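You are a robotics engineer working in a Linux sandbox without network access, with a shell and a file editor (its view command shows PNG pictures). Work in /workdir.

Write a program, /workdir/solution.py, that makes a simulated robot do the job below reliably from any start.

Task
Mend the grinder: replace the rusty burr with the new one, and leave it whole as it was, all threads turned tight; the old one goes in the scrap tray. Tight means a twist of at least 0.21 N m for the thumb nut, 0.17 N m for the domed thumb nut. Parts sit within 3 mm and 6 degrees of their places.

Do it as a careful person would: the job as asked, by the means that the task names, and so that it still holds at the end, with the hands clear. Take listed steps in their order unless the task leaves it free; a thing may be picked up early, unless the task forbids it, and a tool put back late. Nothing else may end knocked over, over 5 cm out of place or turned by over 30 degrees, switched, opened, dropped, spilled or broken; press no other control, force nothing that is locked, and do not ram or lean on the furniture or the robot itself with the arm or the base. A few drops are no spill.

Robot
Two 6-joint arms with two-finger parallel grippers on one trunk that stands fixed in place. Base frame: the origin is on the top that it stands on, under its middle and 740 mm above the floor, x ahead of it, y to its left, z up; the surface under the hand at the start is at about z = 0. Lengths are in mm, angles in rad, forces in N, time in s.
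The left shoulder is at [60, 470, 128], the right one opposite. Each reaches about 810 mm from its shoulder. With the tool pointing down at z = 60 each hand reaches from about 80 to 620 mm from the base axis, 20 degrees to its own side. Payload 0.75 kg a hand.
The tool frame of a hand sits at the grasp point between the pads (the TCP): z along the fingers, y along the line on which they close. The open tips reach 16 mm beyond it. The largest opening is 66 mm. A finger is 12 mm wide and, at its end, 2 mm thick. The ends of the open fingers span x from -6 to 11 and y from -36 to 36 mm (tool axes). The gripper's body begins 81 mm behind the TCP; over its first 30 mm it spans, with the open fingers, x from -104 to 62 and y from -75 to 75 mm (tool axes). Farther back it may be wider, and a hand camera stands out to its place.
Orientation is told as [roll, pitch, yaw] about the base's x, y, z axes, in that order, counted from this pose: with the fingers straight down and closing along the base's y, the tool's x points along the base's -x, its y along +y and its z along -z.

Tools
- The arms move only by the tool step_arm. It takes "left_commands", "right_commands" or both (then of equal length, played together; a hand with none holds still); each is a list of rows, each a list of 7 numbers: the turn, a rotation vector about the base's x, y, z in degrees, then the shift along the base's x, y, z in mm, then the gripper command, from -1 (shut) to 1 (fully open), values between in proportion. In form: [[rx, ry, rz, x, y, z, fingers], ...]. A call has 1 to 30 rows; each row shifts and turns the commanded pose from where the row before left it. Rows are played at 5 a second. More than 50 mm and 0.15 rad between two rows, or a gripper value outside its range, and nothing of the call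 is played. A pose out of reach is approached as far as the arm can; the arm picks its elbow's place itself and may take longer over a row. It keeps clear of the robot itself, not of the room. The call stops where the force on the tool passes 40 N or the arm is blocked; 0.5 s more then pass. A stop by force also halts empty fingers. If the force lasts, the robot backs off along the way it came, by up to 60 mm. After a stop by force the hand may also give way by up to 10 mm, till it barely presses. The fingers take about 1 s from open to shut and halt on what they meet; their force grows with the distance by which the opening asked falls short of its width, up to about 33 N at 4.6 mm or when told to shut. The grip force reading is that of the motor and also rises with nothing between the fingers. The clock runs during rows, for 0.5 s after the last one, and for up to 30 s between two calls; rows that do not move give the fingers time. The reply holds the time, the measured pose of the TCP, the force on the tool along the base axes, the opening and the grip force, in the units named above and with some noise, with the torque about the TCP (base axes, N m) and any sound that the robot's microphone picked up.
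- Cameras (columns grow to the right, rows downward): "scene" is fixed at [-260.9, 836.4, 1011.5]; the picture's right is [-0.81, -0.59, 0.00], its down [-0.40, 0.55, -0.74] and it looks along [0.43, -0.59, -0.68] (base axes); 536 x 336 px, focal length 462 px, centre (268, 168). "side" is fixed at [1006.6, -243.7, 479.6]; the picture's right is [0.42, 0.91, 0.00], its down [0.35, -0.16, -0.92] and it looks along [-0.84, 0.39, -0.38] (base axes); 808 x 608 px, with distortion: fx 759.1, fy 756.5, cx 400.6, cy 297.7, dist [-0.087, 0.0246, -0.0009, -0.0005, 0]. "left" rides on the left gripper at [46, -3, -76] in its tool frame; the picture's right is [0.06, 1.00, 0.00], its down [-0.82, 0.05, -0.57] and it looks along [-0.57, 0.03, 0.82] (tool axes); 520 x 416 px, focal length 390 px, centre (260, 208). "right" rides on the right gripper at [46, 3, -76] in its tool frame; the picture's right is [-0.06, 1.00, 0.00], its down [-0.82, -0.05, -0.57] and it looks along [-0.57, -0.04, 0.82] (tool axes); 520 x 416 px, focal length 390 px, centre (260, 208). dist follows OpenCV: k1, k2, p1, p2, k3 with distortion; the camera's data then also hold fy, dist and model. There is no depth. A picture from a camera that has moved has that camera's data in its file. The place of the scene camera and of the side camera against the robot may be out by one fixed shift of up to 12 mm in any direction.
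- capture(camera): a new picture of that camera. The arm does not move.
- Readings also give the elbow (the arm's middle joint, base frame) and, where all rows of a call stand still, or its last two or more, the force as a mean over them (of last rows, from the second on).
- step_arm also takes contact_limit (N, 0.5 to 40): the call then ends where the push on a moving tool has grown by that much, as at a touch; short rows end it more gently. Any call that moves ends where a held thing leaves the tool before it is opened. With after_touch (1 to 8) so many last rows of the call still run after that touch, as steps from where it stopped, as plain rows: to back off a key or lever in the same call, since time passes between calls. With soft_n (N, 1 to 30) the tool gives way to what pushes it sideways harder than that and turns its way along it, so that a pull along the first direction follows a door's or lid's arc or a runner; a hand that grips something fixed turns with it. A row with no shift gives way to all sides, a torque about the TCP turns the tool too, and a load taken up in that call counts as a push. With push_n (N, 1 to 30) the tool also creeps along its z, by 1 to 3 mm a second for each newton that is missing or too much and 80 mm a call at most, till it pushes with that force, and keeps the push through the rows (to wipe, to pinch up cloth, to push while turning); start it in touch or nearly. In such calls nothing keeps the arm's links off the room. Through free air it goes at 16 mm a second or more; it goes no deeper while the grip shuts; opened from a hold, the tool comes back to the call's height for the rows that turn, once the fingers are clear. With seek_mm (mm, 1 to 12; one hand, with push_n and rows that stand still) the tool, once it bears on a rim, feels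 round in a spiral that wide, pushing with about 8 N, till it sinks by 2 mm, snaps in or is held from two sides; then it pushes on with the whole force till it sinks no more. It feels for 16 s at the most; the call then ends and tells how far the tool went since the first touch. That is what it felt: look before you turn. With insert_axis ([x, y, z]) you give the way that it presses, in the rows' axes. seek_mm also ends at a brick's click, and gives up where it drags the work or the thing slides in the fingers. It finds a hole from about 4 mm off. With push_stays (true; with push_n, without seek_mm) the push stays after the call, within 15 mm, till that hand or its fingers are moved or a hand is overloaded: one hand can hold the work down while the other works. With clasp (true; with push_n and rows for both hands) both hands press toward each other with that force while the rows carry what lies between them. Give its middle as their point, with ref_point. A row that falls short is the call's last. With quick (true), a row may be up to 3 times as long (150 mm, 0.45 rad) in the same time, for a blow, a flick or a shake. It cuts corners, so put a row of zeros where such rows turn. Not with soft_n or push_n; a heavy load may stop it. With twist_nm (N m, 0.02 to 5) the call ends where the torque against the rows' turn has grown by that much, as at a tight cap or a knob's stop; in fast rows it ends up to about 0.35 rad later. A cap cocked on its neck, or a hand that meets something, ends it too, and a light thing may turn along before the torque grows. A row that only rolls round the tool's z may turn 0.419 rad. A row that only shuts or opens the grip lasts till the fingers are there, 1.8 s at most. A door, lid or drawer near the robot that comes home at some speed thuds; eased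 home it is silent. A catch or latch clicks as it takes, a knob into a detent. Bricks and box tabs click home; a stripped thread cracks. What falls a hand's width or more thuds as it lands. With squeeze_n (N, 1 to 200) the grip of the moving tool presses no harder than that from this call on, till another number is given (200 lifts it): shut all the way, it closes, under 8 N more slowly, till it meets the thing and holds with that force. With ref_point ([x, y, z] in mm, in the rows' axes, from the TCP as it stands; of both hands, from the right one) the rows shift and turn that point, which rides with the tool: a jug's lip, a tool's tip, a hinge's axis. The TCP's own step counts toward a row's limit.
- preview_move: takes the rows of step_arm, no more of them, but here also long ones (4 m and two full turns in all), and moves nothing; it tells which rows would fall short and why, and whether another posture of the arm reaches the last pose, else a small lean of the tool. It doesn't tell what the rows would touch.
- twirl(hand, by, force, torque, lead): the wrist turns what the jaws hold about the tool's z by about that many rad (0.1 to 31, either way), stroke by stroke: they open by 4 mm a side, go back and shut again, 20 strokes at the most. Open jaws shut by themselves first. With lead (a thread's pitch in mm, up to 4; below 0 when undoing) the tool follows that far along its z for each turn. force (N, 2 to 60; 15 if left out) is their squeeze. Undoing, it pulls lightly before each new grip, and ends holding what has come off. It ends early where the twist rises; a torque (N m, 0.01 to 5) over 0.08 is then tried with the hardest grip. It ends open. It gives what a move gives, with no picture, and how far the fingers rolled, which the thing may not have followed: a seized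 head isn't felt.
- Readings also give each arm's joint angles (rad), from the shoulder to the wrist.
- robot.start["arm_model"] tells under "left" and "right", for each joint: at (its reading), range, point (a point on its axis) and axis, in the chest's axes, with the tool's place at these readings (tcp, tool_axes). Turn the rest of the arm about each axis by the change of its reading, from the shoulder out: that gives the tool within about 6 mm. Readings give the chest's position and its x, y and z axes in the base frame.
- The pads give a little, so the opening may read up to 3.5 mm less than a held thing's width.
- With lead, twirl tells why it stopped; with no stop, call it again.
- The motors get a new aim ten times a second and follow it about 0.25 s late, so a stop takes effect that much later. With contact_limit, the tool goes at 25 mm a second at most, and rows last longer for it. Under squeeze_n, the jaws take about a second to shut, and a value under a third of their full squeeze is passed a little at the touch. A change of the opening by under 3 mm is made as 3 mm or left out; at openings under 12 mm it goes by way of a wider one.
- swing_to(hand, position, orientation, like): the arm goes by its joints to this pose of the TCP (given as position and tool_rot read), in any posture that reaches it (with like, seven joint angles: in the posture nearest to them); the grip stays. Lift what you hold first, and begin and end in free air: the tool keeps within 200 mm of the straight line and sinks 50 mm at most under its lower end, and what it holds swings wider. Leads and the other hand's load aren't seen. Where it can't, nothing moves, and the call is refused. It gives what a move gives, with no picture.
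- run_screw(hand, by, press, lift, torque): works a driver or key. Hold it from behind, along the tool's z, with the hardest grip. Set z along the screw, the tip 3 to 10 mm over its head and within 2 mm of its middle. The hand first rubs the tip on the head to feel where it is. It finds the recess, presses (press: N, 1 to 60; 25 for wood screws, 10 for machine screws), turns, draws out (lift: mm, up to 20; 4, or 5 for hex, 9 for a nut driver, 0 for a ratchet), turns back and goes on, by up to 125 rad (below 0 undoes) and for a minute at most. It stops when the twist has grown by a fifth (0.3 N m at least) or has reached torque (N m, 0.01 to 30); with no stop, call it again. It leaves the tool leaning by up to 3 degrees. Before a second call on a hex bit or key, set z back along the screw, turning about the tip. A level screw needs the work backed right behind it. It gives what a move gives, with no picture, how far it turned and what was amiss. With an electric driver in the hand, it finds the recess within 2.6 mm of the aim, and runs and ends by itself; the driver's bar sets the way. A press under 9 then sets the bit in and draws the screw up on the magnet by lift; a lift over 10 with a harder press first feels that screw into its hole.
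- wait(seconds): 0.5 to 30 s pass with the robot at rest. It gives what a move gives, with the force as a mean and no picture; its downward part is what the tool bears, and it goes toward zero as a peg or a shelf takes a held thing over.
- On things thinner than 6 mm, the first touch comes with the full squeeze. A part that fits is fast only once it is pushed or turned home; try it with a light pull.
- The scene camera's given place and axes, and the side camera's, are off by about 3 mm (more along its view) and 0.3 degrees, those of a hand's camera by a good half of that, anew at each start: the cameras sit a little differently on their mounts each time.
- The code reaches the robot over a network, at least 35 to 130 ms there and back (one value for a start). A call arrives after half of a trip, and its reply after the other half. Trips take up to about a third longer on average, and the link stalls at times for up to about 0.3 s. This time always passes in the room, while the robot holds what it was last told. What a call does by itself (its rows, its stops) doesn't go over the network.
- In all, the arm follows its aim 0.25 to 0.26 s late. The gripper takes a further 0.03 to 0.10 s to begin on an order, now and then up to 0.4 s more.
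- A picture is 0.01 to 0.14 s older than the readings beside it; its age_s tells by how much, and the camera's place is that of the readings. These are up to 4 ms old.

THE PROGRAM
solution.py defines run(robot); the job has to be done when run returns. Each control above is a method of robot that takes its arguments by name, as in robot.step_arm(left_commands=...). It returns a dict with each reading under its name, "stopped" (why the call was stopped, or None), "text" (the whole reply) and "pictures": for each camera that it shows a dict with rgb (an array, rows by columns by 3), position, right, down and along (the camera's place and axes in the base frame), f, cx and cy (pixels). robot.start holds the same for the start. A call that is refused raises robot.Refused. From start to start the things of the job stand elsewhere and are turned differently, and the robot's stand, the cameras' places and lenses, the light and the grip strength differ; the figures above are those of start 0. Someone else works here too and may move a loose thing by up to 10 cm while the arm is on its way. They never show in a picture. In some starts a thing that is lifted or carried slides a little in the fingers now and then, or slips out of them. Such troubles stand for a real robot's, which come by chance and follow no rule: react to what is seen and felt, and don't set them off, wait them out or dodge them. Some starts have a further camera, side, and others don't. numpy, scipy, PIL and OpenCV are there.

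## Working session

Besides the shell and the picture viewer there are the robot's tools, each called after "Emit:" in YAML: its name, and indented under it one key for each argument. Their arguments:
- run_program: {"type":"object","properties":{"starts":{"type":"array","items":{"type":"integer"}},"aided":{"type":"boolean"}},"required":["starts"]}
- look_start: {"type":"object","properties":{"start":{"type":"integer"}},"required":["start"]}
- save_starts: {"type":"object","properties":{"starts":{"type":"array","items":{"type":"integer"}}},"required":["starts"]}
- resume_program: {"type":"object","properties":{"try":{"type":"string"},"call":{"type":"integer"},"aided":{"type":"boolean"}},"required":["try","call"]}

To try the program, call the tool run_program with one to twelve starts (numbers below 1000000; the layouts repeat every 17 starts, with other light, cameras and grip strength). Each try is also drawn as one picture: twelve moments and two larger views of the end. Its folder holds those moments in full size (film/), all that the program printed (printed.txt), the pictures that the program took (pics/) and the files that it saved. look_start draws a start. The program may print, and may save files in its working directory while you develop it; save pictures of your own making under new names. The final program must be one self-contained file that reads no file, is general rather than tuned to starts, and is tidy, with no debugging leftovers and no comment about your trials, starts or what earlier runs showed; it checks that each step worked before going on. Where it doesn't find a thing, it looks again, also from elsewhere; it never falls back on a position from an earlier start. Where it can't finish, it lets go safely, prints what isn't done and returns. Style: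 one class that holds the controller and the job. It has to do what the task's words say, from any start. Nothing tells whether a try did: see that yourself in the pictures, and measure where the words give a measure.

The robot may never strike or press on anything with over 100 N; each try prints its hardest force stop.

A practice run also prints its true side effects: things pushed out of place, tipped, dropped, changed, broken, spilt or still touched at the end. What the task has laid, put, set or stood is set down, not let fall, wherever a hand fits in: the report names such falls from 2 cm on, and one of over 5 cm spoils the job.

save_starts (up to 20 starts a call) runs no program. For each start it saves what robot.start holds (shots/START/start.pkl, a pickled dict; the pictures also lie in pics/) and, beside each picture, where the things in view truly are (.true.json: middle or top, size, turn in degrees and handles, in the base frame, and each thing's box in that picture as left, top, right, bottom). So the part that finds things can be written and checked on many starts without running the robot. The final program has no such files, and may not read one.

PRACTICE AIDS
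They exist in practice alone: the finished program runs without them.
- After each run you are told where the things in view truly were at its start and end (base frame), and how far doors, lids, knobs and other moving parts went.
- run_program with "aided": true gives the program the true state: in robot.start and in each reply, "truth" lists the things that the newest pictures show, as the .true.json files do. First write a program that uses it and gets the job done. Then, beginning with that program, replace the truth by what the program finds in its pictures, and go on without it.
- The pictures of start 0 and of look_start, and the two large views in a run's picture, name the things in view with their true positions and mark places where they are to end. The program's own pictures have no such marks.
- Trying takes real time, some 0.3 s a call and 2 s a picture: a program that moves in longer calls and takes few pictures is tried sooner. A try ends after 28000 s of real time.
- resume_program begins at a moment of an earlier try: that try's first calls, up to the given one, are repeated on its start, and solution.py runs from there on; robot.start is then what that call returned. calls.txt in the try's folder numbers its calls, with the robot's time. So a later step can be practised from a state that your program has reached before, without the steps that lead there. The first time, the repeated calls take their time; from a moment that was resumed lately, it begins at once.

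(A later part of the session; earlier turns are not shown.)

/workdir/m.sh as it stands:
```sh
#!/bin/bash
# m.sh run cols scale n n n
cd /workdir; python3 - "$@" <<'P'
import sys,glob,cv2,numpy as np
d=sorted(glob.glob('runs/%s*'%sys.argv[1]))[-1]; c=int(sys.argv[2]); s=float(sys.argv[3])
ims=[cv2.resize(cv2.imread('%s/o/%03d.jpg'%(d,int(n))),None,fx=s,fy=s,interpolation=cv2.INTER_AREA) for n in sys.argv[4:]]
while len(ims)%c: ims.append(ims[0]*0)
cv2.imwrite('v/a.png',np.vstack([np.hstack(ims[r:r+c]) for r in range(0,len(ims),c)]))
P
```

```bash
cd /workdir; f(){ grep -v 'stops so far' $1 | cut -c1-${2:-140}; }; f runs/009_start5/printed.txt | grep -v '#' | head -90
```

```text
     settle  2 [0.3 0.5 0.1] [0.4 0.1 0.1]
     settle  6 [ 0.5 -0.6  0.6] [-0.3 -0.2  0.1]
 eased t=28 [339.3  92.8 184.7] F [-1.  3. -3.] Tz 0.01 w 33.9
 turned 0 t=31 [339.6  93.3 185.6] F [-6.  6. -1.] Tz -0.06 w 23.7
     settle  4 [ 0.4  0.1 -0.1] [-0.1  0.   0.1]
 turned 1 t=44 [339.6  92.4 188. ] F [ 2. -3.  5.] Tz -0.04 w 24.0
 turned 2 t=52 [339.8  93.5 188.7] F [-1.  2.  2.] Tz -0.04 w 24.0
     settle  4 [-0.1 -0.3 -0.3] [ 0.1 -0.1 -0.2]
 turned 3 t=65 [340.1  92.5 190. ] F [-7.  8. -4.] Tz -0.06 w 24.0
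     settle  1 [ 0.2 -0.1  0. ] [-0.2 -0.1  0.5]
 turned 4 t=75 [340.   92.4 190.7] F [-2.  2.  1.] Tz -0.03 w 24.0
     settle  4 [0.1 0.3 0.3] [-0.1 -0.1  0.1]
 turned 5 t=88 [340.2  92.2 190.2] F [-4.  3. -1.] Tz -0.07 w 24.0
     settle  2 [ 0.4 -0.3 -0.1] [-0.  -0.1  0.7]
 turned 6 t=99 [339.7  93.1 192.2] F [-3.  4. -5.] Tz -0.01 w 24.0
[([339.0, 92.0, 182.0], -54.0, 0)]
 lifted t=102 [338.9  93.3 215.4] F [-9. 13. -7.] Tz -0.02 w 24.3
[([339.0, 92.0, 206.0], -54.0, 0)]
[([248.0, 382.0, 57.0], -178.0, 1)] z 33.14200245756908
   down t=112 [250.3 385.   34.5] F [2. 0. 5.] Tz -0.01 w 24.0
   down t=113 [250.5 384.9  32.3] F [-1.  0. 20.] Tz 0.06 w 24.0
   down t=114 [251.3 384.7  29.7] F [-3.  2. 21.] Tz -0.01 w 24.0
   down t=115 [251.6 384.3  29.1] F [-3.  2. 35.] Tz -0.15 w 24.0
   open t=117 [254.2 390.5  29.5] F [-2. 14. 24.] Tz -0.03 w 37.8
domed thumb nut [([251.0, 385.0, 23.0], -177.0, 0)]
     settle  0 [-0.4 -0.  -1.4] [-0.1  0.1 -0.6]
     settle  6 [-0.3 -0.5 -0.4] [-0.1 -0.  -0.2]
grinder crank [([303.0, 95.0, 169.0], -95.0, 6)]
 shut t=144 [339.6  93.  173.9] F [-4.  8. -1.] Tz 0.01 w 20.7
   up t=145 [339.5  92.9 176.5] F [-7. 10. -6.] Tz -0.03 w 20.7
   up t=146 [339.3  92.9 180.3] F [-4.  6. -6.] Tz 0.01 w 20.7
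   up t=147 [339.2  93.2 185.7] F [-3.  4. -7.] Tz 0.00 w 20.7
[([303.0, 95.0, 181.0], -95.0, 6)]
   up t=149 [340.   93.  198.6] F [-4.  4. -7.] Tz 0.00 w 20.7
[([368.0, 386.0, 62.0], -88.0, 7)] z 31.894482433599308
   down t=156 [405.8 385.2  33.5] F [ 3.  2. 11.] Tz 0.10 w 20.7
   down t=157 [405.7 385.   32.2] F [ 4.  2. 16.] Tz 0.02 w 20.7
   open t=159 [405.4 384.1  32.3] F [2. 0. 3.] Tz -0.02 w 39.6
grinder crank [([371.0, 385.0, 30.0], -88.0, 0)]
     settle  3 [-0.2  0.1  0.7] [ 0.1 -0.2 -0.2]
     settle  6 [ 0.7  1.7 -1.2] [ 0.3 -0.2 -0.2]
 eased t=188 [345.1 153.9 139.2] F [ 0.  1. -0.] Tz -0.04 w 36.9
 turned 0 t=190 [346.9 154.6 139.3] F [ 4. -3.  5.] Tz -0.02 w 27.0
     settle  1 [ 0.6 -0.   0.9] [-0.1 -0.1  0.2]
 turned 1 t=196 [346.1 155.2 138.1] F [ 7. -5.  6.] Tz 0.01 w 27.3
 turned 2 t=200 [346.5 154.7 138.1] F [ 4. -3.  3.] Tz -0.02 w 27.3
 turned 3 t=204 [346.3 155.2 137.9] F [ 2. -2. -1.] Tz -0.06 w 27.3
 turned 4 t=208 [346.  155.3 138.4] F [ 4. -4.  3.] Tz -0.06 w 27.3
 turned 5 t=212 [346.5 154.9 138.5] F [ 3. -3.  2.] Tz -0.06 w 27.3
 turned 6 t=217 [346.2 155.1 138.8] F [ 3. -4.  3.] Tz -0.02 w 27.3
 turned 7 t=221 [345.7 155.5 139.3] F [ 1. -1.  5.] Tz -0.03 w 27.3
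 turned 8 t=225 [345.8 155.4 139.4] F [ 6. -4.  8.] Tz -0.05 w 27.3
 turned 9 t=229 [345.6 155.5 139. ] F [ 4. -5.  6.] Tz -0.03 w 27.3
 turned 10 t=233 [345.9 155.1 139.4] F [ 3. -4.  6.] Tz -0.01 w 27.3
 turned 11 t=238 [345.5 155.9 139.3] F [-1.  2.  0.] Tz -0.09 w 27.3
 turned 12 t=242 [345.7 155.3 139.3] F [ 3. -2.  2.] Tz -0.06 w 27.3
 turned 13 t=246 [345.8 155.2 139.8] F [ 4. -4.  6.] Tz -0.01 w 27.0
 turned 14 t=250 [346.  155.3 139.8] F [ 6. -6.  8.] Tz -0.09 w 27.0
 turned 15 t=254 [345.9 155.4 139.8] F [ 5. -5.  7.] Tz 0.00 w 27.0
 turned 16 t=258 [346.1 155.1 140.2] F [ 4. -4.  7.] Tz 0.02 w 27.0
 turned 17 t=263 [345.5 155.7 140.5] F [ 2. -2.  6.] Tz -0.02 w 27.0
 turned 18 t=267 [346.4 154.7 140.4] F [ 2. -2.  3.] Tz -0.06 w 26.4
     settle  6 [-0.5  0.4  0.3] [ 0.  -0.2 -0.1]
 turned 19 t=278 [345.  156.6 143.1] F [ 0. -2.  9.] Tz 0.00 w 25.5
 turned 20 t=282 [345.2 156.2 143.5] F [ 3. -4.  8.] Tz -0.02 w 25.5
 turned 21 t=287 [345.2 156.5 143.8] F [0. 0. 5.] Tz -0.03 w 25.5
 turned 22 t=291 [345.5 155.9 144.2] F [ 3. -4.  8.] Tz -0.03 w 25.5
 turned 23 t=295 [345.6 156.2 144.6] F [ 1. -2.  6.] Tz 0.00 w 25.5
 turned 24 t=299 [345.9 155.8 144.8] F [ 1. -0.  4.] Tz 0.01 w 25.5
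[([345.0, 155.0, 129.0], -29.0, 0)]
 lifted t=303 [347.2 154.2 165.1] F [-0.  1. -6.] Tz -0.02 w 25.5
[([347.0, 153.0, 150.0], -28.0, 0)]
[([306.0, 385.0, 57.0], 1.0, 1)] z 35.969105565757076
   down t=312 [304.6 385.4  37.3] F [ 2.  0. 13.] Tz 0.03 w 25.2
   down t=312 [304.9 385.6  36.3] F [-7.  4. 19.] Tz 0.02 w 25.5
   open t=314 [305.3 384.9  35.9] F [0. 0. 4.] Tz 0.00 w 40.2
thumb nut [([307.0, 385.0, 21.0], 0.0, 0)]
     settle  3 [ 0.5  0.2 -0.9] [ 0.1 -0.   0.1]
     settle  4 [-0.3  0.3 -0.1] [-0.   0.1  0.1]
 eased t=341 [334.9  27.6 138. ] F [ 1. -2.  1.] Tz -0.01 w 37.5
 turned 0 t=343 [335.2  27.7 138.2] F [ 6. -9.  4.] Tz -0.02 w 27.0
 turned 1 t=347 [335.5  27.7 138.2] F [ 4. -6.  4.] Tz 0.00 w 27.3
 turned 2 t=351 [335.3  27.8 138.4] F [  6. -10.   6.] Tz 0.00 w 27.3
     settle  4 [-0.2 -0.3  0.8] [-0.1 -0.1 -0. ]
 turned 3 t=360 [334.6  28.8 138.5] F [  7. -12.   8.] Tz -0.01 w 27.3
     settle  1 [ 0.1 -0.3 -0.1] [ 0.  -0.   0.6]
 turned 4 t=366 [335.   28.1 140.8] F [ 2. -4. -1.] Tz -0.07 w 27.3
 turned 5 t=370 [334.2  28.8 142.8] F [ 2. -3.  3.] Tz 0.00 w 27.3
     settle  6 [-0.7 -1.  -1.8] [0.1 0.3 0.1]
 turned 6 t=381 [333.5  29.4 141.8] F [  6. -12.   8.] Tz -0.02 w 27.3
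```

```bash
cd /workdir; f(){ grep -v 'stops so far' $1 | cut -c1-${2:-140}; }; f runs/009_start11/printed.txt | head -44
```

```text
  #3 t=5 l  tcp [251.9  72.5 256.2] err [-2.3 -0.2  1.6] [-2.2  0.2 -1. ] body:131/0.94 board:162/1.00 hopper:131/0.86 first nut:15/1.00 sec
  #4 t=7 l  tcp [263.   48.4 232.5] err [-2.2  0.1  0.7] [-2.1  0.1 -0.8] body:87/0.91 board:93/1.00 hopper:158/0.78 first nut:39/1.00 secon
  #5 t=10 l  tcp [264.1  46.4 232.9] err [-2.1  0.5  0.5] [-2.2  0.2 -0.9] body:107/0.61 board:116/1.00 hopper:110/0.96 second nut:44/1.00
  #6 t=12 l  tcp [263.5  46.3 233. ] err [-2.2  0.4  0.6] [-2.2  0.2 -0.8] body:95/0.77 board:126/0.89 hopper:109/0.97 second nut:19/1.00
     settle  2 [ 0.1 -0.3  0.3] [-0.   0.1  0.2]
  #7 t=19 l  tcp [262.8  46.  207.1] err [-2.   0.2  0.5] [-2.3  0.2 -0.6] body:100/0.27 board:4/0.53 hopper:128/0.79 second nut:9/0.92
     settle  6 [-0.2 -0.6  0.1] [-0.   0.1 -0.3]
 eased t=27 [263.1  46.7 185.3] F [-1.  3. -3.] Tz -0.03 w 33.8
 crack t=32 [262.7  47.  181.6] F [-1.  2. -2.] Tz 0.43 w 23.9
 crack t=33 [262.9  47.1 181.5] F [ 2. -3.  1.] Tz 0.35 w 23.9
 crack t=34 [263.   47.1 181.5] F [0. 0. 0.] Tz 0.30 w 23.9
 crack t=35 [263.1  47.2 181.5] F [-2.  3. -6.] Tz 0.19 w 23.9
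 crack t=36 [263.2  47.2 181.3] F [ 1. -1.  0.] Tz 0.34 w 23.9
 crack t=36 [263.5  47.5 181.3] F [ 2. -3.  0.] Tz 0.55 w 23.9
 crack t=38 [254.   43.4 181.7] F [-2. -6.  4.] Tz 0.20 w 19.8 [([265.0, 46.0, 177.0], -110.0, 1)]
 crack t=41 [264.4  47.7 184. ] F [ 0.  2. -1.] Tz 0.47 w 23.6
 crack t=42 [264.5  47.8 184.1] F [-1.  6. -1.] Tz 0.36 w 23.6
 crack t=43 [264.6  47.8 184.1] F [-1.  6. -2.] Tz 0.30 w 23.9
 crack t=44 [264.7  47.8 184.2] F [-0.  7. -3.] Tz 0.37 w 23.9
 crack t=45 [264.7  47.7 184.2] F [-1.  6. -2.] Tz 0.37 w 24.3
 crack t=46 [264.8  47.6 184.3] F [ 2. -1.  0.] Tz 0.30 w 23.9
 crack t=48 [262.5  46.2 184.1] F [-1. -0. -1.] Tz 0.17 w 23.9 [([264.0, 47.0, 176.0], -111.0, 0)]
     STOP stopped in row 11 (left hand): the held thing left the tool; the commanded pose is now the [5.7, -6.4, -0.9] [270.37  41.89 194.87
 turned 0 t=56 [270.4  41.9 194.9] F [ 6. -6. -1.] Tz 0.06 w 0.0
     STOP stopped in row 3 (left hand): the force on the tool passed its limit at 40 N (the readings [-2.1, 2.0, -2.5] [258.31  40.   194.57
     settle stopped in row 3 (left hand): the force on the tool passed its limit at 40 N (the readings are from after the stop); the command
 turned 1 t=70 [261.2  39.2 201.1] F [  5. -11.   6.] Tz -0.02 w 0.0
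     STOP stopped in row 2 (left hand): the force on the tool passed its limit at 40 N (the readings [1.4, -5.9, 4.2] [257.72  40.21 193.87]
     settle stopped in row 2 (left hand): the force on the tool passed its limit at 40 N (the readings are from after the stop); the command
 turned 2 t=85 [260.2  38.6 196.1] F [  6. -13.   6.] Tz 0.00 w 0.0
     settle  6 [ 3.9  3.3 -4.5] [ 0.9 -0.   0.5]
 turned 3 t=101 [298.8  64.2 185.4] F [ 21. -21.  20.] Tz -0.04 w 0.0
     settle  6 [-21.7 -20.3  -8.2] [-0.9  2.5 26.9]
wall 160.22171187400818
Traceback (most recent call last):
  File "solution.py", line 6, in run
    try: go(j,robot)
         ~~^^^^^^^^^
  File "solution.py", line 77, in go
    unscrew(j,h,'domed nut','domed thumb nut',c,185.5,az-2.75,5.5,34,7,which==11)
```

```bash
cd /workdir; f(){ grep -v 'stops so far' $1 | cut -c1-${2:-130}; }; f runs/009_start7/printed.txt | grep -B7 -A4 'STOP' | head -60; echo; f runs/009_start2/printed.txt | grep -B7 -A2 -m1 'STOP'; f runs/009_start5/printed.txt | grep -A22 -m1 'grinder hopper'
```

```text
  #8 t=104 l  tcp [351.6 107.4 215.5] err [-2.4  7.5  0.4] [1.5 2.  1.6] body:56/0.90 board:93/1.00 hopper:78/0.99 first nut:11/1.
[([352.0, 105.0, 207.0], -47.0, 1)]
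  #9 t=110 l  tcp [228.  355.4  71.1] err [-1.3  6.   0.2] [1.4 2.  1.3] board:12/0.92
[([227.0, 356.0, 61.0], -178.0, 1)] z 33.13625370803999
   down t=113 [227.  355.3  32.6] F [-1. -1.  5.] Tz -0.05 w 24.0
   down t=114 [226.9 356.3  30.3] F [-2.  1. 20.] Tz 0.04 w 24.1
   down t=115 [227.  356.2  28.7] F [-6.  4. 35.] Tz 0.11 w 24.1
     STOP stopped in row 2 (left hand): the force on the tool passed its limit at 40 N (the readings [-3.8, 0.7, 8.4] [227.04 356.
   down t=116 [227.  356.3  28.9] F [-4.  1.  8.] Tz 0.00 w 24.0
   down t=117 [227.2 356.2  28.8] F [-8.  7. 18.] Tz 0.04 w 24.0
   open t=119 [228.2 353.9  29.6] F [-1. -0. -0.] Tz 0.03 w 40.0
  #10 t=119 l  tcp [228.2 353.6  29.2] err [-1.1  5.8 -0.2] [1.4 2.  1.2] board:8/0.98
--
[([287.0, 350.0, 56.0], -2.0, 1)] z 36.704356819834885
   down t=325 [279.5 357.2  37.2] F [-5.  2.  2.] Tz -0.01 w 25.3
   down t=326 [281.6 356.5  35.7] F [-7.  5. 14.] Tz 0.04 w 25.3
   down t=327 [282.6 355.7  33.9] F [-5.  2. 21.] Tz -0.06 w 25.3
   down t=328 [283.2 355.6  31.9] F [-4.  2. 22.] Tz -0.06 w 25.3
   down t=329 [284.  355.4  29.1] F [-1.  1. 23.] Tz -0.09 w 25.3
   down t=330 [283.9 355.6  27.3] F [-4.  5. 27.] Tz 0.03 w 25.3
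     STOP stopped in row 2 (left hand): the force on the tool passed its limit at 44 N (the readings [-0.7, 1.3, 7.6] [283.85 355.
   down t=331 [283.8 355.7  27.6] F [-1.  1.  8.] Tz 0.02 w 25.3
   down t=332 [283.9 355.8  27.6] F [-5.  5. 12.] Tz 0.05 w 25.3
   open t=334 [282.3 349.8  28.2] F [-7. -5.  5.] Tz 0.22 w 39.3
  #28 t=334 l  tcp [283.4 349.3  28.7] err [-1.9  5.4 -0.7] [1.4 2.3 0.7] board:9/1.00 first nut:89/0.98
--
 turned 23 t=569 [363.7  41.3 148.5] F [  7. -11.  11.] Tz -0.02 w 25.3
     settle  2 [-0.   0.5 -0.2] [-0.   0.   0.1]
 turned 24 t=576 [364.3  40.9 145.8] F [  7. -12.   8.] Tz -0.03 w 25.3
[([365.0, 40.0, 128.0], 32.0, 0)]
 lifted t=580 [364.5  42.6 165.7] F [-10.  13.  -7.] Tz -0.03 w 25.7
  #35 t=581 l  tcp [364.5  43.3 168.7] err [-3.8  7.2  1.5] [1.7 2.4 1.5] body:40/0.66 board:23/0.57 hopper:117/0.79 second nut:66
[([366.0, 41.0, 152.0], 33.0, 0)]
     STOP stopped in row 8 (left hand): the held thing left the tool; the commanded pose is now the  [-1.1, 2.1, -1.7] [281.02 197
FAILED 
wall 698.3577213287354

[([342.0, 105.0, 207.0], -96.0, 1)]
  #9 t=108 l  tcp [235.5 414.9  69.9] err [-1.2  1.9 -0.3] [ 0.6  1.  -0.5] board:10/1.00
[([237.0, 415.0, 57.0], 132.0, 1)] z 34.663799324089354
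   down t=112 [235.6 413.8  34.6] F [0. 0. 5.] Tz 0.03 w 24.0
   down t=113 [236.  413.8  32.9] F [-6. -1. 23.] Tz 0.02 w 24.0
   down t=114 [236.9 413.5  30.2] F [-5.  1. 22.] Tz 0.02 w 24.2
   down t=115 [237.4 413.2  28.1] F [-7.  3. 25.] Tz 0.02 w 24.0
     STOP stopped in row 2 (left hand): the force on the tool passed its limit at 45 N (the readings [-2.4, -1.2, 8.3] [237.38 413
   down t=116 [237.4 413.4  28.3] F [-2. -1.  8.] Tz -0.03 w 24.0
   down t=117 [237.4 413.3  28.2] F [-4.  1. 20.] Tz 0.12 w 23.8
grinder hopper [([339.0, 90.0, 130.0], -95.0, 0)]
 shut t=538 [340.7  91.7 151.7] F [ 2. -3.  1.] Tz -0.01 w 56.4
   up t=539 [340.1  92.3 155.4] F [-4.  7. -7.] Tz -0.03 w 56.4
   up t=540 [340.7  91.9 159.4] F [-4.  6. -7.] Tz 0.00 w 56.4
   up t=542 [340.9  92.1 162.7] F [-2.  4. -7.] Tz 0.00 w 56.4
  #45 t=542 l  tcp [341.   92.3 162.7] err [-3.6  0.1  1.5] [-3.5  0.1  1.4] body:100/0.94 board:130/0.88 hopper:288/0.90
[([340.0, 91.0, 141.0], -95.0, 0)]
   up t=543 [340.7  91.3 175.8] F [-2.  4. -7.] Tz 0.00 w 56.4
   up t=545 [341.1  91.1 189.6] F [-0.  1. -6.] Tz -0.03 w 56.4
   up t=547 [340.9  91.4 205. ] F [-2.  4. -8.] Tz 0.02 w 56.4
  #46 t=547 l  tcp [340.7  91.2 205.1] err [-3.6 -0.1  1.6] [-3.5  0.1  1. ] body:67/0.97 board:126/0.98 hopper:288/0.81
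[([340.0, 90.0, 184.0], -96.0, 0)]
   up t=548 [340.6  91.6 217.8] F [-10.  13.  -9.] Tz -0.05 w 56.4
   up t=550 [340.6  91.8 228.4] F [-10.  14. -10.] Tz 0.01 w 56.4
  #47 t=554 l  tcp [349.8 272.9  90.4] err [-5.4 -0.   1.4] [-3.6 -0.2  1.7] board:77/1.00 hopper:288/0.86
[([352.0, 269.0, 68.0], 1.0, 1)] z 53.35738057297675
   down t=558 [355.8 270.3  54.8] F [1. 1. 8.] Tz 0.04 w 56.4
   down t=559 [355.8 270.7  52.7] F [ 2. -0. 13.] Tz 0.04 w 56.1
   down t=560 [355.7 270.3  50.7] F [-0.  3. 14.] Tz 0.15 w 56.4
   down t=561 [355.6 270.2  49.4] F [-5.  6. 15.] Tz 0.24 w 56.1
   open t=563 [355.  269.7  47.6] F [-4.  3.  2.] Tz 0.01 w 66.0
  #48 t=563 l  tcp [355.7 268.9  47.5] err [-4.4 -0.3  1.3] [-3.2  0.2  2. ] board:66/0.74 hopper:319/0.89 second nut:23/0.92
  #49 t=565 l  tcp [355.6 267.1  91.8] err [-4.4 -0.3  1. ] [-3.5  0.1  2. ] board:86/0.99 hopper:248/0.93 second nut:36/1.00
```

```bash
cd /workdir; ./m.sh 009_start5 4 0.6 8 10 12 13 17 18 19 21 23 26 30 31
```

```text
(no output)
```

View /workdir/v/a.png

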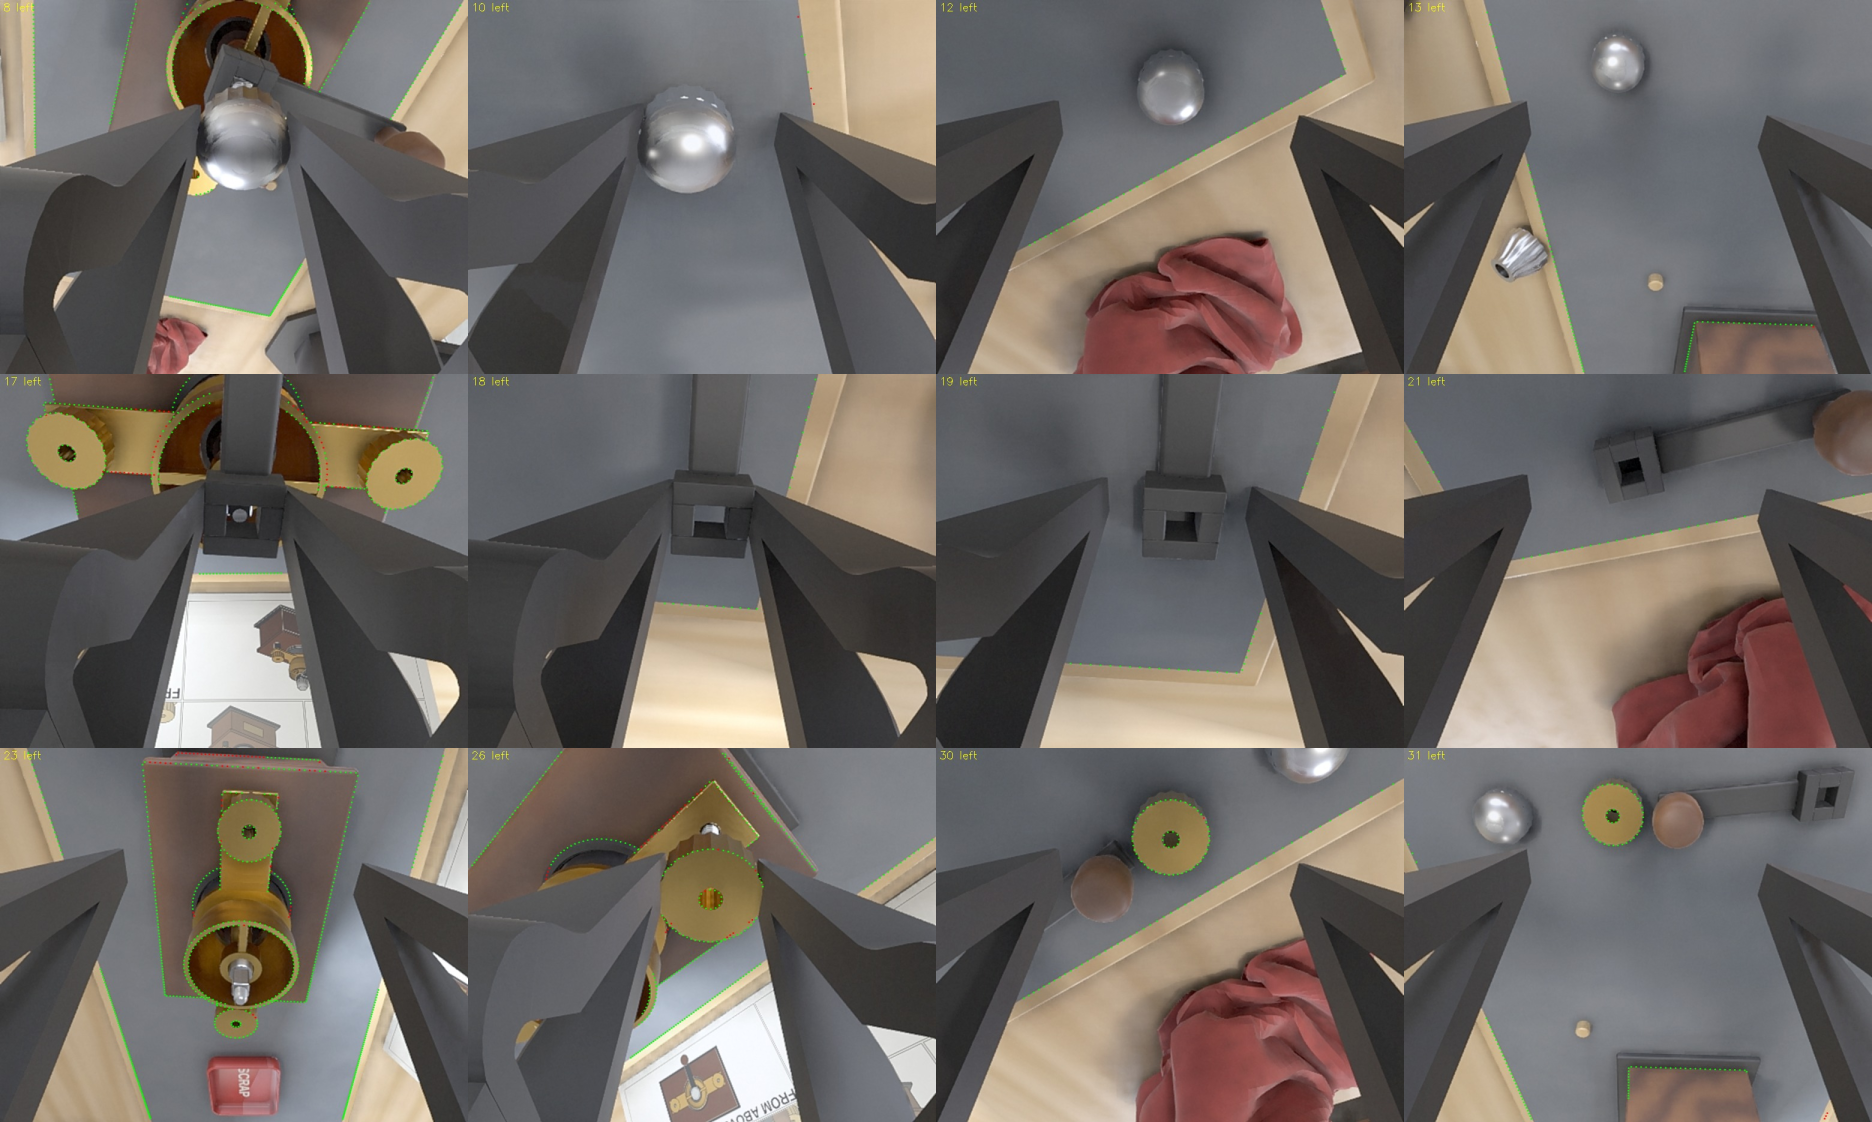

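```bash
cd /workdir; ./m.sh 009_start5 4 0.6 41 44 45 46 49 51 52 53 55 57 58 61; cp v/a.png v/b.png; ./m.sh 009_start5 3 0.8 62 63 64 65 66 67
```

```text
(no output)
```

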